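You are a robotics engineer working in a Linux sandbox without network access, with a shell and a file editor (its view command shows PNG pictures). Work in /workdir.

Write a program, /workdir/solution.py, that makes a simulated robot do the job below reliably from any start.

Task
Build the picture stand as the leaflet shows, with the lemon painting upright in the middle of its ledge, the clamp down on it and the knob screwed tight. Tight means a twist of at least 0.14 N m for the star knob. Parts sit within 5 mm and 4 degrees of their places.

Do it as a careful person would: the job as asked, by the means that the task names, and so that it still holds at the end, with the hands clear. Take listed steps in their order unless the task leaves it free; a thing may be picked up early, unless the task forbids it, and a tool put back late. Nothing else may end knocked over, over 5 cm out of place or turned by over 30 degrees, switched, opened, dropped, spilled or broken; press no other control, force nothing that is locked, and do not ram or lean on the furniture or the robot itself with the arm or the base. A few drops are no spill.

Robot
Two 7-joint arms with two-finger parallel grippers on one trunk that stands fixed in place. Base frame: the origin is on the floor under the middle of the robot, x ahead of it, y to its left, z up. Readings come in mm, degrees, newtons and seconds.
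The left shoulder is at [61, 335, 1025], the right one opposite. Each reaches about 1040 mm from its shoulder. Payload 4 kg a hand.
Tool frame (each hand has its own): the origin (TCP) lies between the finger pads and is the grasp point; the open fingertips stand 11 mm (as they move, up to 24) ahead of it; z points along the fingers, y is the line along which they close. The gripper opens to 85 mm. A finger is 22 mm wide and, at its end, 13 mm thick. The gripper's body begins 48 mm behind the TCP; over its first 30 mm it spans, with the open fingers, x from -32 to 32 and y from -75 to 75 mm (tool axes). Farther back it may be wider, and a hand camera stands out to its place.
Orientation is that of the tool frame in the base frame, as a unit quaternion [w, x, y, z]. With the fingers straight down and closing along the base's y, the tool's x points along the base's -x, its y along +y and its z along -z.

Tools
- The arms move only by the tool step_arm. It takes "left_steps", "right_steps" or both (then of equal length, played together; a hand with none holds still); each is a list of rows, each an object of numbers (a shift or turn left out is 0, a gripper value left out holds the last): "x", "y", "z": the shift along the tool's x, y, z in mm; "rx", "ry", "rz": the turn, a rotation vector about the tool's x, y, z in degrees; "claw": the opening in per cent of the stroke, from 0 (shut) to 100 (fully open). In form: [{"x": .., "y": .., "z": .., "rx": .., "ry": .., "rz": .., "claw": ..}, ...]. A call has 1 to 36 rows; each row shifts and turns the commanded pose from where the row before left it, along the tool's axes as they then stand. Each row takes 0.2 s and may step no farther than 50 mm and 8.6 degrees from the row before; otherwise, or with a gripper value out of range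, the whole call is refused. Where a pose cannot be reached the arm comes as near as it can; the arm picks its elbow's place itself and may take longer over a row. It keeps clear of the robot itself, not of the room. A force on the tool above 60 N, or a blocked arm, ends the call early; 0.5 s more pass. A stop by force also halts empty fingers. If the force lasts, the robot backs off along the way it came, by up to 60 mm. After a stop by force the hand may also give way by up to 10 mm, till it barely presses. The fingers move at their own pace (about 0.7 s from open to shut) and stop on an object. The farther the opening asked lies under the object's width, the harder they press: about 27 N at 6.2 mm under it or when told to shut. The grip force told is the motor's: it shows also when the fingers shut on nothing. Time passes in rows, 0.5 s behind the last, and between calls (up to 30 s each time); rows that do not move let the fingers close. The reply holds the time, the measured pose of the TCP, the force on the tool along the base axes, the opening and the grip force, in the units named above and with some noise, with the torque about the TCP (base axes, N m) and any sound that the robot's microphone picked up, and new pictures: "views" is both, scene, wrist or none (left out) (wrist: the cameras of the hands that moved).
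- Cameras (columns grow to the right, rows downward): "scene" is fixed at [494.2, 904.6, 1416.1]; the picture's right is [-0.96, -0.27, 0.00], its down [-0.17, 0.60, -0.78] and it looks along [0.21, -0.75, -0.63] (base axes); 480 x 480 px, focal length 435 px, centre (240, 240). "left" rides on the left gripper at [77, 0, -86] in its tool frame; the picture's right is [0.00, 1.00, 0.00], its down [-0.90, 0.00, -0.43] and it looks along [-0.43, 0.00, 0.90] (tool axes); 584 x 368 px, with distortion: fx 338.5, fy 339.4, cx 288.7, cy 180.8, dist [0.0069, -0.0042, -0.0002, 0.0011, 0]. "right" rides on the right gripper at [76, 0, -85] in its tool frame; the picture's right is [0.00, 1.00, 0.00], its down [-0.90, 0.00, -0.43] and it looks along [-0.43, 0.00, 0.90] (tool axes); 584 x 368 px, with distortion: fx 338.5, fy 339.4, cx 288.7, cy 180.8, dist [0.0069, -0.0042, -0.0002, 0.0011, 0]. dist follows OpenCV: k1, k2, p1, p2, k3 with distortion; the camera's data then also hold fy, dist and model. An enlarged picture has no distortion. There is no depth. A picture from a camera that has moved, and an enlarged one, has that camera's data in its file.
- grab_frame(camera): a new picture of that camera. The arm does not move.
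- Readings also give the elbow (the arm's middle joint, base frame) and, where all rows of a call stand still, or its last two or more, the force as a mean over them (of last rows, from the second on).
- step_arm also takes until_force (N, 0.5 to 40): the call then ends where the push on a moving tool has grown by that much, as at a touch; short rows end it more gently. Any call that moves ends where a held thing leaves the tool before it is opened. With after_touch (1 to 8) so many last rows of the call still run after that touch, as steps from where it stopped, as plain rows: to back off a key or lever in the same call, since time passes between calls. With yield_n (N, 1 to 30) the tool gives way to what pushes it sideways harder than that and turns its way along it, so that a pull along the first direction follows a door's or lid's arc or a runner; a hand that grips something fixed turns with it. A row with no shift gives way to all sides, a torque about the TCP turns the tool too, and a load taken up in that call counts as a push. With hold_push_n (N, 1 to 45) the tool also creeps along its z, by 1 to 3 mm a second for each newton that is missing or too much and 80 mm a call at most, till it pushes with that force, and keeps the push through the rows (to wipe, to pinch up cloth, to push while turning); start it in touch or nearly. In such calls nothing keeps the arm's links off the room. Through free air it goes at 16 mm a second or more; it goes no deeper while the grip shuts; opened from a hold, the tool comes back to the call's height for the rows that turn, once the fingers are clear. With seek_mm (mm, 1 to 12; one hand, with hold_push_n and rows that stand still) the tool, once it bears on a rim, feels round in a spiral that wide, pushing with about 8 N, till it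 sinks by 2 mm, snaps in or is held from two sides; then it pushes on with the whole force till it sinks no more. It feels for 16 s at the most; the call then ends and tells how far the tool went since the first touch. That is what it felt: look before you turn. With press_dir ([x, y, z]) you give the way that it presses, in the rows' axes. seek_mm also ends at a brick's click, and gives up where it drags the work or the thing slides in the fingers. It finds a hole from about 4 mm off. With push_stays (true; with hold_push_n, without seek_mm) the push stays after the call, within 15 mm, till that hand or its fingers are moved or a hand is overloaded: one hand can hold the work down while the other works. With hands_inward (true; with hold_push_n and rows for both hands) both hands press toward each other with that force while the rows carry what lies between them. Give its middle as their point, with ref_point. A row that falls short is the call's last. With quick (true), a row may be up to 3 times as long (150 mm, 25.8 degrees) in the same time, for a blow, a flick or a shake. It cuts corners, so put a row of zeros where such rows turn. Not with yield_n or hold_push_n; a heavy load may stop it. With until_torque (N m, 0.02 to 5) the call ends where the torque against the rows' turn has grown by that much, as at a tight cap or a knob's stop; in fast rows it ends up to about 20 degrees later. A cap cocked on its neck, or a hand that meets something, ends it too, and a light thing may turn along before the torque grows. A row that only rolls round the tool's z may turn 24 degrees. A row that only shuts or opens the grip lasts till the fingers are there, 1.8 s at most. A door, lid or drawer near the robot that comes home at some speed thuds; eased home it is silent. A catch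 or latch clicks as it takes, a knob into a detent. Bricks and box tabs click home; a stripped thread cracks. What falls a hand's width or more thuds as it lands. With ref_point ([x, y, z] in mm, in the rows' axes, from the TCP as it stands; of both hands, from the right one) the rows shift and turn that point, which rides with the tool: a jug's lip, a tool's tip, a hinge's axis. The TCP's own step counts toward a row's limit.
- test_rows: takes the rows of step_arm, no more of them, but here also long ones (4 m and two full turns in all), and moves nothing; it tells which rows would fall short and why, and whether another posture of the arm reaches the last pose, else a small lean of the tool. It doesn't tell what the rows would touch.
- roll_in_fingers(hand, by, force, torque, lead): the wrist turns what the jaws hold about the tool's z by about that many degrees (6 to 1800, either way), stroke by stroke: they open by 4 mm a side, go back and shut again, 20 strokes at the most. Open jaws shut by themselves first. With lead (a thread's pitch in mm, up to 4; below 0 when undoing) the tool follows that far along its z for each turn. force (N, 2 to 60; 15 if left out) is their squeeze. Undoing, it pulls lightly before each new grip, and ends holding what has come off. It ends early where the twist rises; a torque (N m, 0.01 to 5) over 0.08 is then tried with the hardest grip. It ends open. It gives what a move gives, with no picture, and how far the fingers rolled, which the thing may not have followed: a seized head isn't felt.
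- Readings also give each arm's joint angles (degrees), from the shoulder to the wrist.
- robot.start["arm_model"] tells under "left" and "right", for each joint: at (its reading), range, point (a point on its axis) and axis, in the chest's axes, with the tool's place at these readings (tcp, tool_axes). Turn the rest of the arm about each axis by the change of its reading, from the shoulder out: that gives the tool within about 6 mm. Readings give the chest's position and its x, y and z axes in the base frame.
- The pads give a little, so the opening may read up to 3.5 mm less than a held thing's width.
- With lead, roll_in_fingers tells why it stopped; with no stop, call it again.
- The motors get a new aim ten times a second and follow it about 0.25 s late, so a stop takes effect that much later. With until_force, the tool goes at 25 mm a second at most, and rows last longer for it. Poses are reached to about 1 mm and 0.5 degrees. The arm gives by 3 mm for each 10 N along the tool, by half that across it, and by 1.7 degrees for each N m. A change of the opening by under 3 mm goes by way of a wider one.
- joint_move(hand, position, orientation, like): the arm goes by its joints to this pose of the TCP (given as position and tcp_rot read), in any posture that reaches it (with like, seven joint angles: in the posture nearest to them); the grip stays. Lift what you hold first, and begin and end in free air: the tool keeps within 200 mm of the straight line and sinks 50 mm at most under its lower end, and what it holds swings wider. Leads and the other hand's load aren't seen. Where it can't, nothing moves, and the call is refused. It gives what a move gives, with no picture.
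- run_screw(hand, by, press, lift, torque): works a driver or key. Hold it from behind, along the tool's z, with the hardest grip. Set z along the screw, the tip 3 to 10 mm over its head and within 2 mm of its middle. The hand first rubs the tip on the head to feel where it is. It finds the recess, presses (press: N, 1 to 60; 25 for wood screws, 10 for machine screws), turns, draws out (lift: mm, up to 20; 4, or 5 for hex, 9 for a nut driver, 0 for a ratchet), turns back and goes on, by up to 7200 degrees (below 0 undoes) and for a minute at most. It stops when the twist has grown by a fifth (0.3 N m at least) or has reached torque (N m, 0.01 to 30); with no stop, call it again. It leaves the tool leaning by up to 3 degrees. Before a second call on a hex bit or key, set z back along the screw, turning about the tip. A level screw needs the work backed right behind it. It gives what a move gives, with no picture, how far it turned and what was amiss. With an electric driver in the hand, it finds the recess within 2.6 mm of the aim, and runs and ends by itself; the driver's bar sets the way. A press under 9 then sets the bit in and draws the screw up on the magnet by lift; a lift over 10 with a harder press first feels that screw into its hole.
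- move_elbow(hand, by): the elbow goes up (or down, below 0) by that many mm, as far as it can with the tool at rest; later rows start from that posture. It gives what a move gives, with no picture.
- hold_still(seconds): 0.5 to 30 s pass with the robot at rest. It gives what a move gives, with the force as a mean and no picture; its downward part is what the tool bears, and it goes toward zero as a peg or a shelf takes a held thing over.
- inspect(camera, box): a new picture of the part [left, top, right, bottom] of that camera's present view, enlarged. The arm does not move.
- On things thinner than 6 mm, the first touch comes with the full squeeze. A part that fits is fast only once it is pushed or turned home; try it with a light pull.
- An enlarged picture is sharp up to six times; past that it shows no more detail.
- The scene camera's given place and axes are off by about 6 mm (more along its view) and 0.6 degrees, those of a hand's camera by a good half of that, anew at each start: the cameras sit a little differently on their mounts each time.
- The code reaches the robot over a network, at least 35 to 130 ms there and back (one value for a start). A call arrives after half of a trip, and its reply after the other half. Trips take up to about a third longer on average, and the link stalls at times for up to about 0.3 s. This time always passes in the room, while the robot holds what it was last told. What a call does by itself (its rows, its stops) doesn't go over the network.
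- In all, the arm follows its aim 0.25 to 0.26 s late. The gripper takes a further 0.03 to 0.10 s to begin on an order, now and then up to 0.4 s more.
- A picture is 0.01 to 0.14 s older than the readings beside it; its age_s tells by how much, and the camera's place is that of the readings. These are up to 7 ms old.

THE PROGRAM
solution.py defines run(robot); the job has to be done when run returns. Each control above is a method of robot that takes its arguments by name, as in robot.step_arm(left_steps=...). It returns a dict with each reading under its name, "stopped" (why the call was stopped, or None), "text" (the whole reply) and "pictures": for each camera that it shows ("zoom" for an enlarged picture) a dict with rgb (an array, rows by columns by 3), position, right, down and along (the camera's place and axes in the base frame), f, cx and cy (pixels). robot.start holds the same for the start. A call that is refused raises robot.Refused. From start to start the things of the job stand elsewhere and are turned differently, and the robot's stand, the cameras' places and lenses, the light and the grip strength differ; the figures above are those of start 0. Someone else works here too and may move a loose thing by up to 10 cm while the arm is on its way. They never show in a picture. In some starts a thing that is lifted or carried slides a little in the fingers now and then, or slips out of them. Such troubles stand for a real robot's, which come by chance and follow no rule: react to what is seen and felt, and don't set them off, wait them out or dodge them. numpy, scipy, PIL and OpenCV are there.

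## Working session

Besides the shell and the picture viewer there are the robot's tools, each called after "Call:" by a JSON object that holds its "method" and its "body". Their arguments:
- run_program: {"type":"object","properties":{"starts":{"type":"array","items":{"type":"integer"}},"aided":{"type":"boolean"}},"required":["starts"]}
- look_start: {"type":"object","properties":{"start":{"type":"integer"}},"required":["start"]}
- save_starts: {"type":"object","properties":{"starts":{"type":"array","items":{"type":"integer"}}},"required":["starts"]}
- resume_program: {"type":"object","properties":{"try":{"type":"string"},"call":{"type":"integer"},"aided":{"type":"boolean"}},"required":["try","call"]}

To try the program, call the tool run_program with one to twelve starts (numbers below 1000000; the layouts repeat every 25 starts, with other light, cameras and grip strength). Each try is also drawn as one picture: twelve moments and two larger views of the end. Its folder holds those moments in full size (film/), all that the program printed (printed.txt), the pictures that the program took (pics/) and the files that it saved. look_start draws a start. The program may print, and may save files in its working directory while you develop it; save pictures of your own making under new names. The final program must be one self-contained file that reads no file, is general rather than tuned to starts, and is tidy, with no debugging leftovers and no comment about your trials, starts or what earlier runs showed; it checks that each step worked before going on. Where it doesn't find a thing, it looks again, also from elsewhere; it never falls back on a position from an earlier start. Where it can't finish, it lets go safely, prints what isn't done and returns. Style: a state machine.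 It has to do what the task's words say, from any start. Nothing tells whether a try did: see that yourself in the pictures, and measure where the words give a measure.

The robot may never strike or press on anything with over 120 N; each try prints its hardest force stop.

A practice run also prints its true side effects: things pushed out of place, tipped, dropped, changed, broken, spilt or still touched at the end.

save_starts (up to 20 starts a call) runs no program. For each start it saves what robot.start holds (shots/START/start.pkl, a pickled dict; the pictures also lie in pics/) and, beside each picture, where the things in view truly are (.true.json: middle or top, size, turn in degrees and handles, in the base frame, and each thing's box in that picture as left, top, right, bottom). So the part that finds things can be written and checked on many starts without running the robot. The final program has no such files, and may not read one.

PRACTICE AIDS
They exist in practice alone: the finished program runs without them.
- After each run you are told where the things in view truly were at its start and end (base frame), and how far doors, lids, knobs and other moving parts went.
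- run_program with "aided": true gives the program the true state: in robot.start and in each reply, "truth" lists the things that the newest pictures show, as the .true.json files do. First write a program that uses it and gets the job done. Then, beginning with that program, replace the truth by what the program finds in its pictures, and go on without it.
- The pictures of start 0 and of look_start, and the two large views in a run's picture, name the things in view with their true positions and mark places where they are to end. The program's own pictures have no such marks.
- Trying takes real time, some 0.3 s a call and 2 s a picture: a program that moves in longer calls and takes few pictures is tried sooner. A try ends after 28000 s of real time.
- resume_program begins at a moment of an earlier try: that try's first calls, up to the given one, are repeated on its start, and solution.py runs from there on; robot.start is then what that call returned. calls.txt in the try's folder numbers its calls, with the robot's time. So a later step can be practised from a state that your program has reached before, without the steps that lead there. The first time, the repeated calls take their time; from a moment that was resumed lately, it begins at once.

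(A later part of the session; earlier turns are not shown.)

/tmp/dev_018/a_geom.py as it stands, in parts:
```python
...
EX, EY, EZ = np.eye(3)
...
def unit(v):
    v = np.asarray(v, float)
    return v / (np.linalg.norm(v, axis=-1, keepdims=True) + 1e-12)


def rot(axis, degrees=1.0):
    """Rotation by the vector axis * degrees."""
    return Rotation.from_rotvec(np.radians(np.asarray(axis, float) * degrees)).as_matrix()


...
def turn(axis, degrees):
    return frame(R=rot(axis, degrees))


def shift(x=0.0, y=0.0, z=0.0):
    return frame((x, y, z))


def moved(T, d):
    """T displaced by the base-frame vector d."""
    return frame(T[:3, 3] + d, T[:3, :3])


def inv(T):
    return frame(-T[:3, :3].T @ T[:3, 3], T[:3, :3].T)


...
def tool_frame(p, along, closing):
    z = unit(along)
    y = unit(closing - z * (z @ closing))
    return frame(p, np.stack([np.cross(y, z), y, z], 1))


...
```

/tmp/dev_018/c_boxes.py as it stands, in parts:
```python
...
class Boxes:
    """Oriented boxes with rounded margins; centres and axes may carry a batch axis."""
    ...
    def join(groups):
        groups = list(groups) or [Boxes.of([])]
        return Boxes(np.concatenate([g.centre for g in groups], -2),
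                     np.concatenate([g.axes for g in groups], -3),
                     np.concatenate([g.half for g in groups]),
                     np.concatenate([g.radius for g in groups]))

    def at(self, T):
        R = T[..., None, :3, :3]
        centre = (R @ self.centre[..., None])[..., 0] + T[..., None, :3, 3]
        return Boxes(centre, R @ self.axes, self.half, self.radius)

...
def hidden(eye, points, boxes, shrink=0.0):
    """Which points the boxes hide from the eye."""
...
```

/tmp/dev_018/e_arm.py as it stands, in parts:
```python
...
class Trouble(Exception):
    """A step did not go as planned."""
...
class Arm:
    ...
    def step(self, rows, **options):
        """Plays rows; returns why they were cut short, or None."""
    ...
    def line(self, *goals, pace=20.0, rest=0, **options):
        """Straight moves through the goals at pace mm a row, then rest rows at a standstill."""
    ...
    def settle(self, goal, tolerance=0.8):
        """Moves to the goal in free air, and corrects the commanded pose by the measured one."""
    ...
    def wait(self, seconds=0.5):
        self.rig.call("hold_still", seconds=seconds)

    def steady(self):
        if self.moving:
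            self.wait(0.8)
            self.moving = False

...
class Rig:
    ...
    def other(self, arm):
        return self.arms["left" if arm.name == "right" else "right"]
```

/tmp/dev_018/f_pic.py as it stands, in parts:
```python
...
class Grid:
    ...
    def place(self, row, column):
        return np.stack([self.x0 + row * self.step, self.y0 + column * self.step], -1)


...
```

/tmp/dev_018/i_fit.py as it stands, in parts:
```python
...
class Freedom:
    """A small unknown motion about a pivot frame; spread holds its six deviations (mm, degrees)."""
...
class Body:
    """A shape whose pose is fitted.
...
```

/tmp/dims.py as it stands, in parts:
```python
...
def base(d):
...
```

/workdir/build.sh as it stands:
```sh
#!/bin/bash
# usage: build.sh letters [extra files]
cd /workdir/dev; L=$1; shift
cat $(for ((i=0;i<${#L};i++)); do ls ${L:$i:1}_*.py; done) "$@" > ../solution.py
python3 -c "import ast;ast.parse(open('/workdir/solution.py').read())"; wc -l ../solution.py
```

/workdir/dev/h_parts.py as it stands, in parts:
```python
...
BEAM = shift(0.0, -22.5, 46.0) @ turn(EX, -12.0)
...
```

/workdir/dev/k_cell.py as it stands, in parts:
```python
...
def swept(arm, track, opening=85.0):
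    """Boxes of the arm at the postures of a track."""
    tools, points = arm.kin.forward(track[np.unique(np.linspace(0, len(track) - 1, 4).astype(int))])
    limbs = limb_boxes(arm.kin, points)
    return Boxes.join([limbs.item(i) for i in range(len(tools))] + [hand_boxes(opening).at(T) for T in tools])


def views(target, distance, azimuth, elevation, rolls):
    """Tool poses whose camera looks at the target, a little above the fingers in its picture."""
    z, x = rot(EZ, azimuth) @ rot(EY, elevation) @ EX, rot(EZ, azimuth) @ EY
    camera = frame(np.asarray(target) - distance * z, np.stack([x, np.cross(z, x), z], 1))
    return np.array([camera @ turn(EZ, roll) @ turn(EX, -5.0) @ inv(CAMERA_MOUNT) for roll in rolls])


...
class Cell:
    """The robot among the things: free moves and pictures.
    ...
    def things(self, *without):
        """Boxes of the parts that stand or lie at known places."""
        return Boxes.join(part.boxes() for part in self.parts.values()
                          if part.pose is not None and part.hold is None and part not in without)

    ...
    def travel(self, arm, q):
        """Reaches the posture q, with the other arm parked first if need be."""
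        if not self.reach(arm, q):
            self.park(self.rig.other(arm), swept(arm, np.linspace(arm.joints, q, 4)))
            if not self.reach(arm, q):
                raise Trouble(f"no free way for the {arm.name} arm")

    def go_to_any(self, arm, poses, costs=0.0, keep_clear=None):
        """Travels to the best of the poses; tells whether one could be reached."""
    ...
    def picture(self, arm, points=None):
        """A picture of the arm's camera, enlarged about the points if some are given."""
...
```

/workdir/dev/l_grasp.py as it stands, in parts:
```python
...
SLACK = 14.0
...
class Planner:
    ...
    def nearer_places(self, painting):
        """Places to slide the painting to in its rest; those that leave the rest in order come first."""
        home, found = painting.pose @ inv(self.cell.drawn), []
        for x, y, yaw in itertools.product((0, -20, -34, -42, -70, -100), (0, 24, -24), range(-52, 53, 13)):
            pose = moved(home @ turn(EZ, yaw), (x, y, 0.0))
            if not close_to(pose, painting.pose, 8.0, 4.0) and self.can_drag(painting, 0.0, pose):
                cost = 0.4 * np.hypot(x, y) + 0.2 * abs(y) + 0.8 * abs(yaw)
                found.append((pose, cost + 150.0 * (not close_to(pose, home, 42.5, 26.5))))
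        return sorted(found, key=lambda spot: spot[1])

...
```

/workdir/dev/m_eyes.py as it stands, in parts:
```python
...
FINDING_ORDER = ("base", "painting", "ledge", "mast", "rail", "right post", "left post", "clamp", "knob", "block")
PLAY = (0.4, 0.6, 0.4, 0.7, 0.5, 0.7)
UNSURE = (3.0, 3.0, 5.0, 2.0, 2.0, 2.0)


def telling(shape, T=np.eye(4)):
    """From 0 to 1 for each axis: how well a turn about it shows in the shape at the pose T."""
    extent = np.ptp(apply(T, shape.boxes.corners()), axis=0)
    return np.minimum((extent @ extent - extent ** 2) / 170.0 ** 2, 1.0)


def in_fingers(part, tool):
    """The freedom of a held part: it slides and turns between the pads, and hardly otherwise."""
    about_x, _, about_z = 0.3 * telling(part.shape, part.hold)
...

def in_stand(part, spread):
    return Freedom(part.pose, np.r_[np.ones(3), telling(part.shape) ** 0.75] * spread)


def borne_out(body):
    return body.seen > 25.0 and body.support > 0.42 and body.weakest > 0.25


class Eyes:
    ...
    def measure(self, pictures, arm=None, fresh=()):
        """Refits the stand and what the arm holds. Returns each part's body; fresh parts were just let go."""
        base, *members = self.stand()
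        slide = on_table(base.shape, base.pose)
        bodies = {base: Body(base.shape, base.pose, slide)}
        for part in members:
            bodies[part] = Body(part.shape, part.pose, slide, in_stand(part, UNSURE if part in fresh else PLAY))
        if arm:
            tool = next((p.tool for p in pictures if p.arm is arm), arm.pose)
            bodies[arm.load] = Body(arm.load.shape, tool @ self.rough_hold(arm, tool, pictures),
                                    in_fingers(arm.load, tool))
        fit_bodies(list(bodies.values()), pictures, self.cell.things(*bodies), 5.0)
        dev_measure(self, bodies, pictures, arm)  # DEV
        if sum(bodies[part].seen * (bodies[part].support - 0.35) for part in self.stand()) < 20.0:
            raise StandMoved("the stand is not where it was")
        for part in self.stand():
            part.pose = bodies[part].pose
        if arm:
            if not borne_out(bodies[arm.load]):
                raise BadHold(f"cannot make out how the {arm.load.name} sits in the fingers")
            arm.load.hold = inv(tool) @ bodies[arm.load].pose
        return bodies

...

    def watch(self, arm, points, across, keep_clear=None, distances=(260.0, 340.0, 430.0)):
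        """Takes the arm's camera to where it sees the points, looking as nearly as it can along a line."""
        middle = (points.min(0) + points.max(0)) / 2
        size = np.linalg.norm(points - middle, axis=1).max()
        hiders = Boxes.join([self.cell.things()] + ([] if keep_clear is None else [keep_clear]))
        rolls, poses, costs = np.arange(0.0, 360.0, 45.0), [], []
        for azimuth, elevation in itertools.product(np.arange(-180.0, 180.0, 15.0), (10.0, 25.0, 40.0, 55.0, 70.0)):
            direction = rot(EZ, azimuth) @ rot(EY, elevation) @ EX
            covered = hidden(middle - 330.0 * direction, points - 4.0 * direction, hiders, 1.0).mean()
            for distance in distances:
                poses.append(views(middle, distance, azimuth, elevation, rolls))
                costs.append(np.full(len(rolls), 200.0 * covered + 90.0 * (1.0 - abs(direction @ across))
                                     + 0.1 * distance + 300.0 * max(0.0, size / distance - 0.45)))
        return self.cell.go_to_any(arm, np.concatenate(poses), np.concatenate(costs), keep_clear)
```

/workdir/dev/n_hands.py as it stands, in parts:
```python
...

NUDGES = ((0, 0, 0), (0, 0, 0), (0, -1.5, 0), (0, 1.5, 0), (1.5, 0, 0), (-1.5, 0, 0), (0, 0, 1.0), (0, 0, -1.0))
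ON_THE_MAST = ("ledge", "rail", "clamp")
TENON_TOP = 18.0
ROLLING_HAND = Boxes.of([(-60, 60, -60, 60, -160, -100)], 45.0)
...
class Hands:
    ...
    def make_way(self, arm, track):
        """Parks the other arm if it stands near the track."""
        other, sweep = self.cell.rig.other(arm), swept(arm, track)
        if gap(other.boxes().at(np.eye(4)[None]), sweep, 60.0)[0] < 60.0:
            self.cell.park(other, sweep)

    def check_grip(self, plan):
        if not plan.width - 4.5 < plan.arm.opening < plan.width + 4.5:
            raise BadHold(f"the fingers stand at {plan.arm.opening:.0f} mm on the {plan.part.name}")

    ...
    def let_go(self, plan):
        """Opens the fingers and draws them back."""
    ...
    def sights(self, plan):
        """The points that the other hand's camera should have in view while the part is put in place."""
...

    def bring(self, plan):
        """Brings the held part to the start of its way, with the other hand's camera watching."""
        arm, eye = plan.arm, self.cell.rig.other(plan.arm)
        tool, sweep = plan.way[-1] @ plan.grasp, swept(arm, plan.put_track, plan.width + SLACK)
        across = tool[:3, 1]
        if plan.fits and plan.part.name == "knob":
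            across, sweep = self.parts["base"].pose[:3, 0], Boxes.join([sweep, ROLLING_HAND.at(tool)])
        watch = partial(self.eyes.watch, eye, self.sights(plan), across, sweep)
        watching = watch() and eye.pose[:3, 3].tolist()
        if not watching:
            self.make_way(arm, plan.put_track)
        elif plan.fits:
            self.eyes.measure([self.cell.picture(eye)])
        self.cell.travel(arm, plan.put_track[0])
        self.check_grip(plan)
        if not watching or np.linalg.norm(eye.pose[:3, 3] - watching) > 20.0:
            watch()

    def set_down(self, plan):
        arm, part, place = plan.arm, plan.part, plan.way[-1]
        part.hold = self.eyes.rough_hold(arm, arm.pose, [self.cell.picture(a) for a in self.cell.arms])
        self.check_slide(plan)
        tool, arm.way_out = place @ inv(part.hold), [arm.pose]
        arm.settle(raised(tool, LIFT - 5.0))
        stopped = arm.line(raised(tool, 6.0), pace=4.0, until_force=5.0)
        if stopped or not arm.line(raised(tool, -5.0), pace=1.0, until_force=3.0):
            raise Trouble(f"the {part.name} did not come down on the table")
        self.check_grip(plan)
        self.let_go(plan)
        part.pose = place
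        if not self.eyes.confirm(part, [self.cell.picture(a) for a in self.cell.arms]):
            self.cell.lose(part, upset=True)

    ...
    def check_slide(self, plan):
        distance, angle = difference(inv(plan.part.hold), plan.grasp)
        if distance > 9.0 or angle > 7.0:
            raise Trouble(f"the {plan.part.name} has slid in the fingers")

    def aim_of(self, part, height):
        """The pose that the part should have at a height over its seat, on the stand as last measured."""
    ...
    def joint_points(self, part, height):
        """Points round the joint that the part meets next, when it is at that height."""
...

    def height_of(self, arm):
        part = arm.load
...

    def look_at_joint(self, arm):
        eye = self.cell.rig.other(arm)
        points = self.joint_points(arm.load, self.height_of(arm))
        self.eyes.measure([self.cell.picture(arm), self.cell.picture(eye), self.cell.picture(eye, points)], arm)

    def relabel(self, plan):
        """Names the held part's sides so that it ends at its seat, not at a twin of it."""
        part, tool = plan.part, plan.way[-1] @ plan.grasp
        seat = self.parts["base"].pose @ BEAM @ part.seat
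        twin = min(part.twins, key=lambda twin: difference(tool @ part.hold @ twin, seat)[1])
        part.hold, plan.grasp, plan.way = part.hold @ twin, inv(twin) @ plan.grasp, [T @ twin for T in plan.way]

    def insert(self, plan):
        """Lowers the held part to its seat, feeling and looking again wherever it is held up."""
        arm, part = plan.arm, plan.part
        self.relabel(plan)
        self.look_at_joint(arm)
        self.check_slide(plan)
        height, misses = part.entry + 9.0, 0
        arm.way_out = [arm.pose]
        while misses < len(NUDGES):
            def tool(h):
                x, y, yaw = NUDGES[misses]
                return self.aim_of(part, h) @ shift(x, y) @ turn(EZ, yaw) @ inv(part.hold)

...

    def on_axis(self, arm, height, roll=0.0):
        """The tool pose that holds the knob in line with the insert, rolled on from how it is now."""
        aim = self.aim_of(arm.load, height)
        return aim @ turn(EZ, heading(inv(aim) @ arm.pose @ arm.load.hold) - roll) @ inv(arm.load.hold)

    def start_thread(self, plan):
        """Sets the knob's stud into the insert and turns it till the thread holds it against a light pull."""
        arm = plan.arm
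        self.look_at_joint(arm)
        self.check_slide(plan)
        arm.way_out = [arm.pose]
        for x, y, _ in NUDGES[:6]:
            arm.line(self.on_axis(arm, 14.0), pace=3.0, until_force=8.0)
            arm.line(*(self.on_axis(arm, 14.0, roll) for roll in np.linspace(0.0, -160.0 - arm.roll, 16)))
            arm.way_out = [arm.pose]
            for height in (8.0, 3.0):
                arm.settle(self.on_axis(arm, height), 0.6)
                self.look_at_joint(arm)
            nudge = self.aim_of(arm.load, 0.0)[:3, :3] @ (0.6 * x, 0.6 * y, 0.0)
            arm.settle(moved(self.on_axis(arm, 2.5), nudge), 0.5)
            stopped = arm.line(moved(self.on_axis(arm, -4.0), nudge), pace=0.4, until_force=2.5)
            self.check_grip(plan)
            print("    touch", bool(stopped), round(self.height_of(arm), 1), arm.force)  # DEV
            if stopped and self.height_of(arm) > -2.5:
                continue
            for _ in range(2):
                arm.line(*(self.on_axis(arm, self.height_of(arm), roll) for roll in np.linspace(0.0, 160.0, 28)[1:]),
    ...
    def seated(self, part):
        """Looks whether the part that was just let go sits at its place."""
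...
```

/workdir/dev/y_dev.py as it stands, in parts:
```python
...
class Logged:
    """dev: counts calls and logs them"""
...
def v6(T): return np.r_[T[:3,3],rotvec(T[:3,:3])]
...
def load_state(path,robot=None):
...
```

View /tmp/m.png

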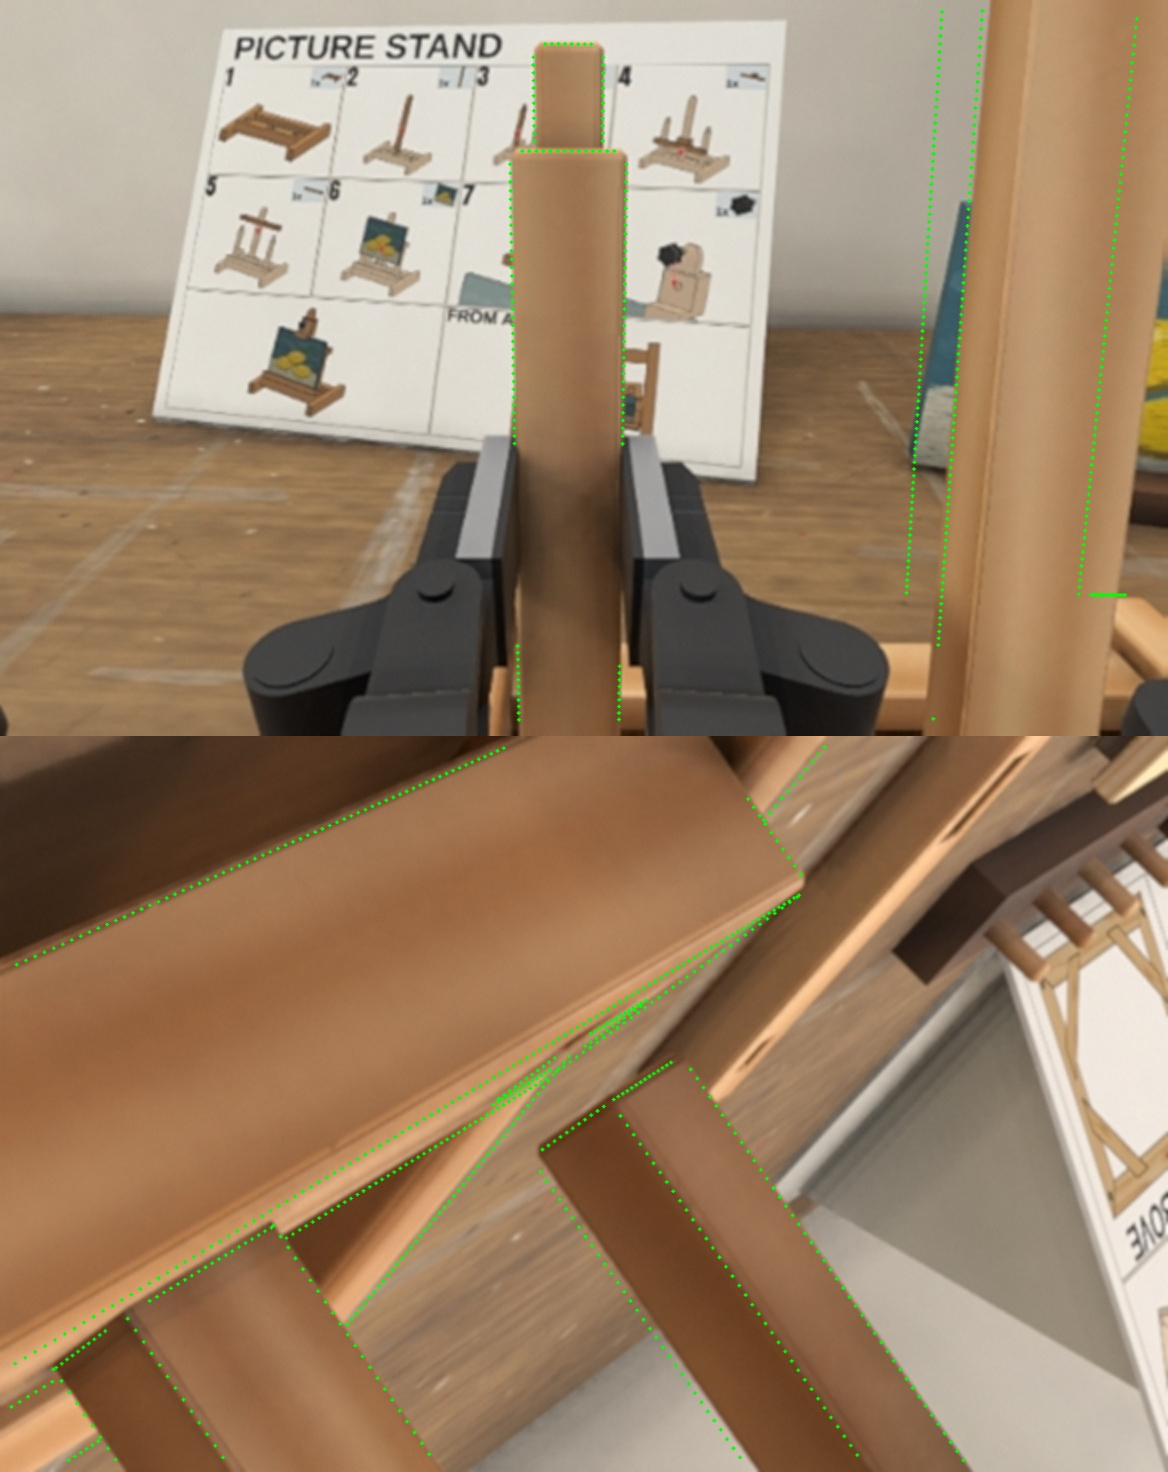

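```bash
cd /workdir/dev; rm -rf /tmp/dev_019; cp -r /workdir/dev /tmp/dev_019; python3 - <<'E'
import re
def sub(path,old,new,count=1):
    s=open(path).read(); assert s.count(old)>=1,(path,old); open(path,'w').write(s.replace(old,new,count))

# ---- anchored stand
sub('m_eyes.py','''PLAY = (0.4, 0.6, 0.4, 0.7, 0.5, 0.7)
UNSURE = (3.0, 3.0, 5.0, 2.0, 2.0, 2.0)
''','''UNSURE = (3.0, 3.0, 5.0, 2.0, 2.0, 2.0)

# How a fitted part settles in its play: the pivot's height, the shift back, the lean and the spread of all that.
SETTLING = {"mast": (14.0, 0.0, -1.05, (0.2, 0.1, 0.4, 0.3, 0.3, 0.4)),
            "right post": (14.0, 0.0, -0.95, (0.2, 0.1, 0.4, 0.15, 0.2, 0.4)),
            "left post": (14.0, 0.0, -0.95, (0.2, 0.1, 0.4, 0.15, 0.2, 0.4)),
            "ledge": (0.0, 0.2, 0.0, (0.4, 0.3, 0.2, 0.3, 0.15, 0.6)),
            "rail": (0.0, 2.5, -0.4, (0.8, 0.5, 0.4, 0.4, 0.2, 0.3)),
            "painting": (0.0, -0.5, -1.8, (1.5, 1.0, 0.3, 0.5, 0.15, 0.6)),
            "clamp": (0.0, 3.2, -1.2, (1.2, 0.8, 0.6, 0.3, 0.3, 0.4))}
''')
sub('m_eyes.py','''def in_stand(part, spread):
    return Freedom(part.pose, np.r_[np.ones(3), telling(part.shape) ** 0.75] * spread)


def borne_out(body):
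    return body.seen > 25.0 and body.support > 0.42 and body.weakest > 0.25
''','''def settled(part, base):
    """The likely pose of a part in the stand, and its freedom there."""
    height, back, lean, spread = SETTLING[part.name]
    pivot = base @ BEAM @ part.seat @ shift(0.0, back, height) @ turn(EX, lean)
    return pivot @ shift(z=-height), Freedom(pivot, spread)


def unsettled(part, pose):
    """The pose and the freedom of a part that is only thought to be at that pose."""
    return pose, Freedom(pose, np.r_[np.ones(3), telling(part.shape) ** 0.75] * UNSURE)


def borne_out(body):
    return body.seen > 25.0 and body.support > 0.42 and body.weakest > 0.2
''')
sub('m_eyes.py','''            bodies[part] = Body(part.shape, part.pose, slide, in_stand(part, UNSURE if part in fresh else PLAY))
''','''            known = part.name in SETTLING and part not in fresh
            pose, play = settled(part, base.pose) if known else unsettled(part, part.pose)
            bodies[part] = Body(part.shape, pose, slide, play)
''')
s=open('m_eyes.py').read()
i=s.index('    def watch(self, arm, points, across')
s=s[:i]+'''    def watch(self, arm, points, skew, keep_clear=None):
        """Takes the arm's camera to where it sees the points; skew tells from 0 to 1 how bad a line of sight is."""
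        middle = (points.min(0) + points.max(0)) / 2
        size = np.linalg.norm(points - middle, axis=1).max()
        hiders = Boxes.join([self.cell.things()] + ([] if keep_clear is None else [keep_clear]))
        up = (self.parts["base"].pose @ BEAM)[:3, 2]
        rolls, poses, costs = np.arange(0.0, 360.0, 45.0), [], []
        for azimuth, elevation in itertools.product(np.arange(-180.0, 180.0, 15.0), (10.0, 25.0, 40.0, 55.0, 70.0)):
            direction = rot(EZ, azimuth) @ rot(EY, elevation) @ EX
            covered = hidden(middle - 330.0 * direction, points - 4.0 * direction, hiders, 1.0).mean()
            cost = 200.0 * covered + 130.0 * skew(direction) + 120.0 * max(0.0, 0.45 + direction @ up)
            for distance in (260.0, 340.0, 430.0):
                poses.append(views(middle, distance, azimuth, elevation, rolls))
                costs.append(np.full(len(rolls), cost + 0.1 * distance + 300.0 * max(0.0, size / distance - 0.45)))
        return self.cell.go_to_any(arm, np.concatenate(poses), np.concatenate(costs), keep_clear)


'''
open('m_eyes.py','w').write(s)

# ---- insertion
s=open('n_hands.py').read()
i=s.index('    def bring(self, plan):'); j=s.index('    def set_down(self, plan):')
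s=s[:i]+'''    def sweep(self, plan):
        """The room that the arm takes up while it puts the part in place."""
        groups = [swept(plan.arm, plan.put_track, plan.width + SLACK)]
        if plan.fits and plan.part.name == "knob":
            groups.append(ROLLING_HAND.at(plan.way[-1] @ plan.grasp))
        return Boxes.join(groups)

    def bring(self, plan):
        """Brings the held part to the start of its way, with the other hand's camera watching."""
        arm, eye = plan.arm, self.cell.rig.other(plan.arm)
        across = (plan.way[-1] @ plan.grasp)[:3, 1]
        if plan.fits and plan.part.name == "knob":
            across = self.parts["base"].pose[:3, 0]
        watch = partial(self.eyes.watch, eye, self.sights(plan), lambda d: 1.0 - abs(d @ across), self.sweep(plan))
        watching = watch() and eye.pose[:3, 3].tolist()
        if not watching:
            self.make_way(arm, plan.put_track)
        elif plan.fits:
            self.eyes.measure([self.cell.picture(eye)])
        self.cell.travel(arm, plan.put_track[0])
        self.check_grip(plan)
        if not watching or np.linalg.norm(eye.pose[:3, 3] - watching) > 20.0:
            watch()

'''+s[j:]
i=s.index('    def look_at_joint(self, arm):'); j=s.index('    def relabel(self, plan):')
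s=s[:i]+'''    def look_at_joint(self, plan, twice=False):
        """Measures the stand and the held part; twice, the other hand also looks from a second side."""
        arm, eye = plan.arm, self.cell.rig.other(plan.arm)
        points = self.joint_points(plan.part, self.height_of(arm))
        pictures = [self.cell.picture(arm), self.cell.picture(eye), self.cell.picture(eye, points)]
        first = unit(points.mean(0) - pictures[1].pose[:3, 3])
        if twice and self.eyes.watch(eye, points, lambda d: (d @ first) ** 2, self.sweep(plan)):
            pictures += [self.cell.picture(eye), self.cell.picture(eye, points)]
        self.eyes.measure(pictures, arm)

'''+s[j:]
i=s.index('    def insert(self, plan):'); j=s.index('    def on_axis(self')
s=s[:i]+'''    def tool_at(self, arm, height, x=0.0, y=0.0, yaw=0.0):
        """The tool pose that has the held part at a height over its seat, and a little off if so asked."""
        return self.aim_of(arm.load, height) @ shift(x, y) @ turn(EZ, yaw) @ inv(arm.load.hold)

    def lower(self, plan, height, pace, force):
        """Lowers the held part along its way; tells whether it got to that height unhindered."""
        arm, start = plan.arm, self.height_of(plan.arm)
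        goals = [self.tool_at(arm, h) for h in np.linspace(start, height, int(abs(start - height) / 20.0) + 3)[1:]]
        stopped = arm.line(*goals, pace=pace, until_force=force)
        self.check_grip(plan)
        print("    at", plan.part.name, round(self.height_of(arm), 1), bool(stopped), arm.force)  # DEV
        return not stopped

    def feel_in(self, plan, mouth):
        """Circles wider and wider under a light push till the part sinks past the mouth; tells whether it did."""
        arm, angles = plan.arm, np.linspace(0.0, 2.0 * np.pi, 13)[1:]
        down = -arm.pose[:3, :3].T @ self.aim_of(plan.part, 0.0)[:3, 2]
        for radius in (0.9, 1.5, 2.1, 2.7, 3.3):
            height = self.height_of(arm)
            twist = 0.3 * radius * np.sin(2.0 * angles + radius * 4.0)
            arm.line(*(self.tool_at(arm, height, radius * np.cos(a), radius * np.sin(a), yaw)
                       for a, yaw in zip(angles, twist)), hold_push_n=LIGHT_PUSH, press_dir=down.tolist())
            self.check_grip(plan)
            print("    felt", radius, round(self.height_of(arm), 1), arm.force)  # DEV
            if self.height_of(arm) < mouth - 5.0:
                return True
        return False

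    def pass_mouth(self, plan, mouth):
        """Takes the part from over the mouth of a joint into it, looking anew whenever it is held up."""
        arm, close_fit = plan.arm, mouth < 30.0 and plan.part.name != "painting"
        for attempt in range(4):
            arm.settle(self.tool_at(arm, mouth + 8.0))
            self.look_at_joint(plan, twice=close_fit or attempt > 0)
            self.check_slide(plan)
            arm.settle(self.tool_at(arm, mouth + 3.5), 0.5)
            if self.lower(plan, mouth - (7.0 if close_fit else 20.0), 0.5 if close_fit else 1.0, 3.5):
                return
            if self.feel_in(plan, mouth if close_fit else mouth - 13.0):
                return
            arm.line(moved(arm.pose, (mouth + 8.0 - self.height_of(arm)) * self.aim_of(plan.part, 0.0)[:3, 2]), pace=2.0)
        raise Trouble(f"the {plan.part.name} does not go in")

    def insert(self, plan):
        """Lowers the held part through each of its joints to its seat."""
        arm, part = plan.arm, plan.part
        self.relabel(plan)
        self.look_at_joint(plan)
        self.check_slide(plan)
        arm.way_out = [self.tool_at(arm, part.entry + 9.0), self.tool_at(arm, part.entry + 32.0)]
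        self.pass_mouth(plan, part.entry)
        if part.name == "rail":
            self.slide_to(plan, TENON_TOP + 8.0)
            self.pass_mouth(plan, TENON_TOP)
        self.slide_to(plan, 0.0)

    def slide_to(self, plan, height):
        """Slides the part on down to a height; where it binds, it is lined up anew."""
        arm = plan.arm
        for _ in range(5):
            if self.height_of(arm) > height + 8.0:
                self.lower(plan, height + 4.0, 2.0, 6.0)
            if self.height_of(arm) < height + 9.0:
                self.lower(plan, height if height else -2.5, 0.7, 5.0)
            if height and self.height_of(arm) < height + 3.0:
                return
            self.look_at_joint(plan)
            if self.height_of(arm) < height + 2.0:
                return
            self.check_slide(plan)
            arm.line(self.tool_at(arm, self.height_of(arm) + 2.0), pace=1.0, until_force=6.0)
        raise Trouble(f"the {plan.part.name} does not go home")

'''+s[j:]
s=s.replace('self.look_at_joint(arm)','self.look_at_joint(plan)')
s=s.replace('''NUDGES = ((0, 0, 0), (0, 0, 0), (0, -1.5, 0), (0, 1.5, 0), (1.5, 0, 0), (-1.5, 0, 0), (0, 0, 1.0), (0, 0, -1.0))
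''','''NUDGES = ((0.0, 0.0), (0.0, 0.0), (0.0, -0.9), (0.0, 0.9), (0.9, 0.0), (-0.9, 0.0))
LIGHT_PUSH = 2.5
''')
s=s.replace('for x, y, _ in NUDGES[:6]:','for x, y in NUDGES:').replace('(0.6 * x, 0.6 * y, 0.0)','(x, y, 0.0)')
open('n_hands.py','w').write(s)
E
cat > t_exp4.py <<'E'


def experiment(b):
    H,plan=b.hands,b.plan; arm=plan.arm; rig=b.cell.rig
    H.relabel(plan); H.look_at_joint(plan); mouth=28.0
    up=lambda: arm.line(moved(arm.pose,(mouth+8-H.height_of(arm))*H.aim_of(plan.part,0.0)[:3,2]),pace=2.0)
    for k in range(3):
        arm.settle(H.tool_at(arm,mouth+8)); H.look_at_joint(plan,True)
        e=rig.other(arm); print('eye',(e.pose@e.mount)[:3,2],(e.pose@e.mount)[:3,3])
    real=H.aim_of
    for off in [(0,0),(0.7,0),(-0.7,0),(0,0.7),(0,-0.7),(1.4,0),(-1.4,0),(0,1.4),(0,-1.4),(1.8,1.8),(-2.5,0),(0,-2.5)]:
        print('OFFSET',off)
        H.aim_of=lambda p,h: real(p,h)@shift(*off)
        arm.settle(H.tool_at(arm,mouth+3.5),0.5)
        print('   start',v6(inv(real(plan.part,0))@arm.pose@plan.part.hold))
        ok=H.lower(plan,mouth-7,0.5,3.5)
        if not ok:
            ok=H.feel_in(plan,mouth); print('   FEEL',ok,v6(inv(real(plan.part,0))@arm.pose@plan.part.hold))
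        H.aim_of=real
        up(); arm.settle(H.tool_at(arm,mouth+8)); H.look_at_joint(plan,not ok or off==(0,-1.4))
    del H.aim_of
    H.pass_mouth(plan,mouth); H.slide_to(plan,0.0); H.let_go(plan); H.seated(plan.part)
def run(robot):
    b,name=load_state(open('/workdir/dev/RESUME').read().strip(),robot); b.cell.rig.readings.update(robot.start)
    experiment(b)
E
echo /workdir/runs/019_start8/s_insert_230.pkl > RESUME; cd ..; ./build.sh abcdefghijklmno y_dev.py t_exp4.py; sed -n 228,233p runs/019_start8/calls.txt | cut -c1-150
```

```text
2880 ../solution.py
228 459.1 s grab_frame
229 464.1 s joint_move
230 467.2 s joint_move
231 468.6 s hold_still
232 468.8 s grab_frame
233 468.9 s grab_frame
```

Call:
{"method": "resume_program", "body": {"try": "runs/019_start8", "call": 230, "aided": true}}

```text
start 8: the program ran to its end; ended at 947 s after 222 calls; force stops 0; side effects: none; picture: runs/020_start8/film.png
truly, at the start (base frame, mm): stand base middle [661.0, 98.0, 766.0], turned -178.0 degrees; long mast middle [672.0, 244.0, 747.0], turned -91.0 degrees; side post middle [615.0, 306.0, 748.0], turned -92.0 degrees; side post middle [620.0, 380.0, 748.0], turned -89.0 degrees; canvas ledge middle [533.0, -236.0, 758.0], turned 94.0 degrees; top rail middle [698.0, 492.0, 749.0], turned 179.0 degrees; lemon painting middle [894.0, -154.0, 826.0], turned -103.0 degrees; canvas clamp middle [635.0, -382.0, 769.0], turned -116.0 degrees; star knob middle [619.0, -176.0, 761.0], turned 124.0 degrees; knob block middle [695.0, -295.0, 749.0], turned -90.0 degrees
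truly, at the end (base frame, mm): stand base middle [646.0, 42.0, 766.0], turned -87.0 degrees; long mast middle [654.0, 40.0, 911.0], turned -87.0 degrees; side post middle [632.0, 131.0, 847.0], turned -87.0 degrees; side post middle [643.0, -48.0, 847.0], turned -87.0 degrees; canvas ledge middle [533.0, -236.0, 758.0], turned 94.0 degrees; top rail middle [698.0, 492.0, 749.0], turned 179.0 degrees; lemon painting middle [894.0, -154.0, 826.0], turned -103.0 degrees; canvas clamp middle [635.0, -382.0, 769.0], turned -116.0 degrees; star knob middle [619.0, -176.0, 761.0], turned 124.0 degrees; knob block middle [695.0, -295.0, 749.0], turned -90.0 degrees; painting rest middle [894.0, -154.0, 751.0], turned -103.0 degrees
0.3 -0.2 -1.1 0.2] at[-0.5 -2.9 35.2 -1.1 0.1 0.2]
OFFSET (0, -1.4)
   start [-0.04 -0.78 32.07  0.08  0.03  0.03]
    at left post 25.8 True [ 0.9 -0.2 -0.6]
    felt 0.9 21.2 [1.4 1.8 0.4]
   FEEL True [-1.11 -2.03 21.18 -0.39  0.51  0.16]
    [375] base 0.64 [ 0.3 -0.1 0.1]; right post 438 0.46 0.30 [ 0.1 -0.2 -0.1 -0.8 0.1 -0.3]; HELD left post 1460 0.48 0.46 d[-0.2 -0.1 0.2 -0.1 0.8 -0.3] at[ 0.6 2.1 36.1 0.9 -0.5 -0.4]
OFFSET (1.8, 1.8)
   start [ 0.47  1.04 31.79 -0.06  0.25 -0.13]
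    at left post 28.3 True [ 0.5 -0.3  0.2]
    felt 0.9 28.2 [1.1 0.7 1.4]
    felt 1.5 27.5 [-2.   4.   3.2]
    felt 2.1 28.0 [0.3 0.  2. ]
    felt 2.7 25.1 [-1.5  4.5  1.8]
    felt 3.3 21.6 [-1.1  4.7  1.1]
   FEEL True [ 5.36  1.44 21.55 -0.22  0.07  0.24]
    [393] base 0.68 [5.1 0.8 0.2]; mast 828 0.25 0.15 [ 0.2 -0.3 0. -1.1 -0.6 0. ]; right post 226 0.51 0.48 [ 0.1 -0.2 0. -0.9 0.2 -0.3]; HELD left post 796 0.51 0.44 d[ 0.7 0.  1.5 -0.1 -1.1 0.3] at[-4.9 -0.3 36.1 -1.  0.3 -0. ]
OFFSET (-2.5, 0)
   start [-1.64 -0.71 31.21 -0.46  0.01 -0.02]
    at left post 28.7 True [0.5 0.  1.1]
    felt 0.9 21.8 [ 1.7 -0.2 -0.8]
   FEEL True [-0.71 -0.01 21.76  0.1  -0.28 -0.26]
    [405] base 0.68 [ 1. -0.5 0.1]; right post 224 0.45 0.42 [ 0.1 -0.2 0. -0.9 0.2 -0.2]; HELD left post 736 0.54 0.48 d[-0.3 -0. -1.3 -0.1 0.5 -0.7] at[-0. -0.4 35.7 0.2 -0.4 -0.5]
OFFSET (0, -2.5)
   start [-0.24 -3.21 31.32 -0.13 -0.05  0.23]
    at left post 26.6 True [ 0.4 -0.1 -0.6]
    felt 0.9 27.5 [3.6 0.7 1. ]
    felt 1.5 27.6 [2.7 2.3 2.8]
    felt 2.1 27.5 [-1.1  3.4  4.2]
    felt 2.7 28.0 [-0.7  5.   3.8]
    felt 3.3 28.0 [0.1 0.7 4.1]
   FEEL False [ 8.18 -3.25 28.05  0.17 -0.88  0.17]
    [426] base 0.65 [-0.6 -0.4 -0. ]; right post 507 0.40 0.39 [-0. -0.2 0. -0.9 0.1 -0.2]; HELD left post 1123 0.53 0.44 d[ 0.3 -0.1 0.4 -0.1 0.6 -0. ] at[-0.1 1.9 36.4 0.7 0.3 -0.2]
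    [435] base 0.72 [ 0.1 -0.6 0. ]; right post 706 0.43 0.42 [-0.1 -0.2 -0. -0.9 -0.1 0.1]; HELD left post 1342 0.52 0.31 d[-1.1 0.1 -0.9 0. -0.5 -0.3] at[ 0.3 -0.4 34.1 -0.5 -0.3 -0.3]
    at left post 20.9 False [-0.3 -0.3 -0.1]
    at left post 5.2 False [ 1.8 -0.6 -0.2]
    at left post -1.0 False [ 0.4 -0.5  4.1]
    [446] base 0.77 [ 0.5 -0.1 0.1]; right post 422 0.43 0.41 [ 0. -0.2 -0. -0.9 -0.  0.2]; HELD left post 738 0.55 0.47 d[ 0.8 -0.1 -0.3 -0.1 -0.  0. ] at[-0.5 -0.2 -0.3 0.1 -0.3 -0. ]
    [452] base 0.79 [-0.2 0.1 0. ]; left post 807 0.56 0.47 [-0.6 -0.2 -0.2 -0.7 -0.  0.2]
    seated left post 0.6 0.7
```

```bash
cd /workdir; cut -c1-215 runs/020_start8/printed.txt | head -60
```

```text
    [234] base 0.49 [ 1.5 -0.6 -0.6]; right post 389 0.52 0.45 [ 0.1 -0.2 -0. -0.9 -0.1 -0.1]; HELD left post 751 0.58 0.50 d[-0.8 -0.1 0.3 -0.1 0.7 -0. ] at[-0.9 0.3 59.1 0.7 -0.2 0.2]
    [243] base 0.56 [-0.3 -0.5 0.1]; right post 582 0.53 0.46 [ 0.1 -0.2 -0.1 -0.8 -0. -0.1]; HELD left post 1446 0.49 0.46 d[ 0.1 0.1 -0.1 -0.1 -0.6 -0.1] at[ 0.6 -0.6 36. -0.4 0.1 -0.1]
eye [-0.26  0.32 -0.91] [ 678.48   36.23 1111.6 ]
    [252] base 0.63 [ 0.3 -0.2 0.1]; right post 439 0.47 0.32 [ 0.1 -0.2 -0.1 -0.8 0.1 -0.2]; HELD left post 1535 0.45 0.43 d[-0.1 -0.1 -0.3 -0.2 0.  0.1] at[-0.5 -0.1 35.9 0.3 0. -0.2]
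eye [-0.55  0.83 -0.11] [ 787.94 -151.25  849.72]
    [263] base 0.63 [-0.1 0.1 0. ]; right post 437 0.47 0.33 [ 0.1 -0.2 -0.1 -0.8 0.1 -0.2]; HELD left post 1521 0.45 0.42 d[ 0.2 -0.  0.4 -0.1 0.1 -0. ] at[ 0.1 0.1 36. -0. -0.2 0.1]
eye [-0.25  0.32 -0.91] [ 678.03   37.46 1112.58]
OFFSET (0, 0)
   start [ 0.47 -0.15 31.7  -0.07 -0.15  0.16]
    at left post 26.9 True [-0.4 -1.2 -0.6]
    felt 0.9 16.7 [ 0.4  1.4 -0.3]
   FEEL True [-0.52 -0.   16.71 -0.05  0.43 -0.2 ]
    [272] base 0.56 [-0.4 -0.3 0. ]; right post 193 0.58 0.48 [ 0. -0.2 -0. -0.8 0. -0. ]; HELD left post 939 0.52 0.48 d[ 0.1 0. -0.4 -0. -0.4 -0.1] at[ 1.1 -0.5 36.3 -0.2 -0.4 0. ]
OFFSET (0.7, 0)
   start [ 1.11  0.13 31.41 -0.02  0.35 -0.26]
    at left post 26.5 True [ 0.5 -0.5  1. ]
    felt 0.9 26.3 [-2.2  0.8  3.4]
    felt 1.5 21.7 [-2.8  3.4  1.2]
   FEEL True [ 0.51  0.21 21.72  0.06  0.35 -0.26]
    [285] base 0.57 [ 0.2 -0.2 -0. ]; right post 188 0.58 0.47 [ 0. -0.2 -0. -0.8 0. -0. ]; HELD left post 912 0.52 0.46 d[ 0.1 0.  0. -0. -0.2 0.2] at[-0.2 -0.4 36.1 -0.1 0.2 0.3]
OFFSET (-0.7, 0)
   start [-1.37 -0.6  32.17 -0.22  0.33 -0.19]
    at left post 21.6 False [-0.3  0.3 -1. ]
    [297] base 0.56 [-0. -0.1 -0. ]; right post 193 0.58 0.45 [ 0. -0.2 -0. -0.8 0.  0. ]; HELD left post 933 0.50 0.44 d[ 0.1 0. -0.1 -0.1 -0.1 -0.1] at[-0.3 -0.6 35.6 -0.1 0.1 -0.1]
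OFFSET (0, 0.7)
   start [ 0.14  1.87 31.71  0.46 -0.13 -0.05]
    at left post 21.3 False [-0.1 -0.4 -0.3]
    [309] base 0.52 [ 0.2 0. -0. ]; right post 193 0.58 0.44 [-0. -0.2 -0. -0.8 -0. -0. ]; HELD left post 961 0.50 0.44 d[ 0.1 0.  0. -0.1 -0. -0.1] at[ 0.6 0.1 36.4 -0. -0.4 -0.2]
OFFSET (0, -0.7)
   start [ 0.22 -0.28 31.43 -0.05 -0.15 -0.05]
    at left post 21.2 False [0.4 2.2 0.3]
    [318] base 0.51 [-0.1 -0. -0. ]; right post 193 0.59 0.46 [-0. -0.2 -0. -0.8 0.  0. ]; HELD left post 929 0.50 0.45 d[-0.1 0. -0.4 -0.1 0.1 -0.1] at[ 1.  0.1 35.4 0.1 -0.2 -0.1]
OFFSET (1.4, 0)
   start [ 1.23 -0.06 31.39 -0.12  0.34  0.09]
    at left post 27.2 True [-0.1  0.6  1.3]
    felt 0.9 26.3 [-1.4  4.   3.3]
    felt 1.5 24.4 [-0.1  4.5  1.6]
    felt 2.1 21.5 [0.5 4.1 0.9]
   FEEL True [ 3.46 -0.06 21.47  0.2   0.18  0.71]
    [333] base 0.55 [3.5 0.1 0.2]; right post 194 0.55 0.48 [-0. -0.2 -0. -0.8 0.  0. ]; HELD left post 883 0.52 0.42 d[ 0.3 -0. -0.1 -0.1 -0.6 0.5] at[-4.5 -0.5 35.9 -0.8 0.3 -0.1]
OFFSET (-1.4, 0)
   start [-1.16  0.24 31.91  0.34 -0.1   0.25]
    at left post 28.2 True [ 0.5 -0.5  0.5]
    felt 0.9 22.3 [-0.9 -0.2 -0.9]
   FEEL True [-0.74 -0.79 22.3  -0.71  0.1  -0.12]
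    [344] base 0.58 [ 0.4 0.6 -0. ]; right post 194 0.54 0.48 [-0. -0.2 -0.1 -0.8 -0.  0. ]; HELD left post 906 0.50 0.45 d[-0.1 -0.  0.4 -0.1 0.4 -0.5] at[ 0.4 1.4 36.7 0.7 -0.3 -0.3]
OFFSET (0, 1.4)
   start [-0.45  2.64 31.42  0.22 -0.04 -0.08]
    at left post 26.2 True [-1.1  0.5  0.3]
    felt 0.9 24.8 [-1.6  1.3  2. ]
    felt 1.5 18.9 [-0.8  2.7  0.1]
   FEEL True [ 0.08  2.01 18.92  0.07  0.41 -0.22]
    [357] base 0.60 [ 0.5 0.4 -0.1]; right post 186 0.58 0.49 [ 0. -0.2 -0.1 -0.8 -0. -0. ]; HELD left post 813 0.49 0.42 d[ 0.4 0. -0.3 -0.2 -1.1 0.2] at[-0.5 -2.9 35.2 -1.1 0.1 0.2]
OFFSET (0, -1.4)
   start [-0.04 -0.78 32.07  0.08  0.03  0.03]
    at left post 25.8 True [ 0.9 -0.2 -0.6]
    felt 0.9 21.2 [1.4 1.8 0.4]
   FEEL True [-1.11 -2.03 21.18 -0.39  0.51  0.16]
    [375] base 0.64 [ 0.3 -0.1 0.1]; right post 438 0.46 0.30 [ 0.1 -0.2 -0.1 -0.8 0.1 -0.3]; HELD left post 1460 0.48 0.46 d[-0.2 -0.1 0.2 -0.1 0.8 -0.3] at[ 0.6 2.1 36.1 0.9 -0.5 -0.4]
OFFSET (1.8, 1.8)
```

```bash
cd /workdir/dev; cat > t_exp5.py <<'E'


def run(robot):
    c=Cell(Logged(robot)); arm=c.rig.arms['left']; c.room.clutter=100
    G=tool_frame((600,130,1000),rot(EY,15)@EX,EY)
    print(c.go_to_any(arm,np.array([G,G@turn(EZ,180)]))); arm.steady()
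    arm.line(arm.aim@shift(x=3),rest=2)
    def err(): return v6(inv(arm.aim)@arm.pose)
    print('start',err())
    for k in range(4): arm.wait(0.6); print('wait',err())
    for k in range(3): arm.step([{},{}]); print('still rows',err())
    for ax in 'xyz':
        for d in (0.3,0.3,0.3,0.3,-0.3,-0.3,-0.3,-0.3,5,-5):
            arm.step([{ax:d},{},{}]); print(ax,d,err())
    for d in (0.2,0.2,0.2,-0.2,-0.2,-0.2):
        arm.step([{'ry':d},{},{}]); print('ry',d,err())
    for k in range(4):
        arm.step([{'x':0.5}]*8); print('slow',err())
    for k in range(4):
        arm.step([{'x':-0.5}]*8,until_force=4.0); print('slow uf',err())
E
cd ..; ./build.sh abcdefghijklmno y_dev.py t_exp5.py
```

```text
2875 ../solution.py
```

Call:
{"method": "run_program", "body": {"starts": [1], "aided": true}}

```text
start 1: the program ran to its end; ended at 79 s after 55 calls; force stops 0; side effects: none; picture: runs/021_start1/film.png
truly, at the start (base frame, mm): stand base middle [690.0, 91.0, 766.0], turned -26.0 degrees; long mast middle [695.0, 286.0, 747.0], turned -85.0 degrees; side post middle [640.0, 341.0, 748.0], turned -88.0 degrees; side post middle [637.0, 435.0, 748.0], turned -101.0 degrees; canvas ledge middle [596.0, -228.0, 758.0], turned -84.0 degrees; top rail middle [638.0, 534.0, 749.0], turned -4.0 degrees; lemon painting middle [828.0, -186.0, 826.0], turned -87.0 degrees; canvas clamp middle [695.0, -134.0, 769.0], turned -34.0 degrees; star knob middle [713.0, -346.0, 761.0], turned 102.0 degrees; knob block middle [695.0, -245.0, 749.0], turned -90.0 degrees; painting rest middle [828.0, -186.0, 751.0], turned -87.0 degrees
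truly, at the end (base frame, mm): stand base middle [690.0, 91.0, 766.0], turned -26.0 degrees; long mast middle [695.0, 286.0, 747.0], turned -85.0 degrees; side post middle [640.0, 341.0, 748.0], turned -88.0 degrees; side post middle [637.0, 435.0, 748.0], turned -101.0 degrees; canvas ledge middle [596.0, -228.0, 758.0], turned -84.0 degrees; top rail middle [638.0, 534.0, 749.0], turned -4.0 degrees; lemon painting middle [828.0, -186.0, 826.0], turned -87.0 degrees; canvas clamp middle [695.0, -134.0, 769.0], turned -34.0 degrees; star knob middle [713.0, -346.0, 761.0], turned 102.0 degrees; knob block middle [695.0, -245.0, 749.0], turned -90.0 degrees; painting rest middle [828.0, -186.0, 751.0], turned -87.0 degrees
True
start [ 0.09 -0.    0.83  0.09 -0.05 -0.07]
wait [-0.1  -0.    0.78  0.09 -0.05 -0.07]
wait [-0.1  -0.    0.78  0.09 -0.05 -0.07]
wait [-0.1  -0.    0.78  0.09 -0.05 -0.07]
wait [-0.1  -0.    0.78  0.09 -0.05 -0.07]
still rows [-0.1  -0.    0.78  0.09 -0.05 -0.07]
still rows [-0.1  -0.    0.78  0.09 -0.05 -0.07]
still rows [-0.1  -0.    0.78  0.09 -0.05 -0.07]
x 0.3 [-0.4  -0.    0.78  0.09 -0.05 -0.07]
x 0.3 [-0.87  1.1   0.63  0.09 -0.05 -0.07]
x 0.3 [-0.76  0.6  -0.5   0.09 -0.05 -0.07]
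x 0.3 [-0.97  0.6  -0.48  0.09 -0.05 -0.07]
x -0.3 [-0.67  0.6  -0.48  0.09 -0.05 -0.07]
x -0.3 [-0.37 -0.4  -0.07  0.09 -0.05 -0.07]
x -0.3 [-0.21 -0.    0.83  0.09 -0.05 -0.07]
x -0.3 [ 0.09 -0.    0.83  0.09 -0.05 -0.07]
x 5 [-0.39 -0.2   0.59  0.09 -0.05 -0.07]
x -5 [-0.48 -0.    0.26  0.09 -0.05 -0.07]
y 0.3 [-0.29 -0.2   0.31  0.09 -0.05 -0.07]
y 0.3 [-0.11  0.2   0.05  0.09 -0.05 -0.07]
y 0.3 [-0.02 -0.2   0.08  0.09 -0.05 -0.07]
y 0.3 [ 0.01 -0.5  -0.02  0.09 -0.05 -0.07]
y -0.3 [-0.02 -0.2   0.08  0.09 -0.05 -0.07]
y -0.3 [-0.02  0.2   0.08  0.09 -0.05 -0.07]
y -0.3 [-0.24 -0.4   0.53  0.09 -0.05 -0.07]
y -0.3 [-0.44 -0.1   0.48  0.09 -0.05 -0.07]
y 5 [-0.56 -0.6   0.55  0.09 -0.05 -0.07]
y -5 [-1.25 -0.2   0.05  0.09 -0.05 -0.07]
z 0.3 [-0.24 -0.    0.23  0.09 -0.05 -0.07]
z 0.3 [-0.43  0.4   1.02  0.09 -0.05 -0.07]
z 0.3 [-0.53  0.4   0.69  0.09 -0.05 -0.07]
z 0.3 [ 0.76  0.3   0.22  0.09 -0.05 -0.07]
z -0.3 [-0.42  0.2   0.31  0.09 -0.05 -0.07]
z -0.3 [-0.21  0.2   0.56  0.09 -0.05 -0.07]
z -0.3 [-0.33  0.2   0.93  0.09 -0.05 -0.07]
z -0.3 [ 0.   -0.3   0.39  0.09 -0.05 -0.07]
z 5 [-0.03 -0.3   0.14  0.09 -0.05 -0.07]
z -5 [-1.21 -0.3   0.27  0.09 -0.05 -0.07]
ry 0.2 [-0.76 -0.5  -0.64  0.09 -0.25 -0.07]
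ry 0.2 [-0.64 -0.3  -0.3   0.07 -0.03  0.09]
ry 0.2 [-0.61 -0.4  -0.4   0.07 -0.23  0.09]
ry -0.2 [-0.61 -0.4  -0.4   0.07 -0.03  0.09]
ry -0.2 [-0.61 -0.4  -0.4   0.07  0.17  0.09]
ry -0.2 [-0.4  -0.4  -0.44  0.05 -0.05  0.25]
slow [ 0.69 -0.   -0.11  0.05 -0.05  0.25]
slow [-0.46  0.1   0.44  0.05 -0.05  0.25]
slow [ 0.16  0.5   0.23 -0.04 -0.05  0.32]
slow [ 0.2  -0.    0.59 -0.04 -0.05  0.32]
slow uf [-0.69 -0.4  -0.1  -0.04 -0.05  0.32]
slow uf [-0.11  0.6  -0.08 -0.04 -0.14  0.32]
slow uf [-0.31 -0.    0.55 -0.04 -0.05  0.32]
slow uf [ 0.12  0.2   0.73 -0.04 -0.05  0.32]
```

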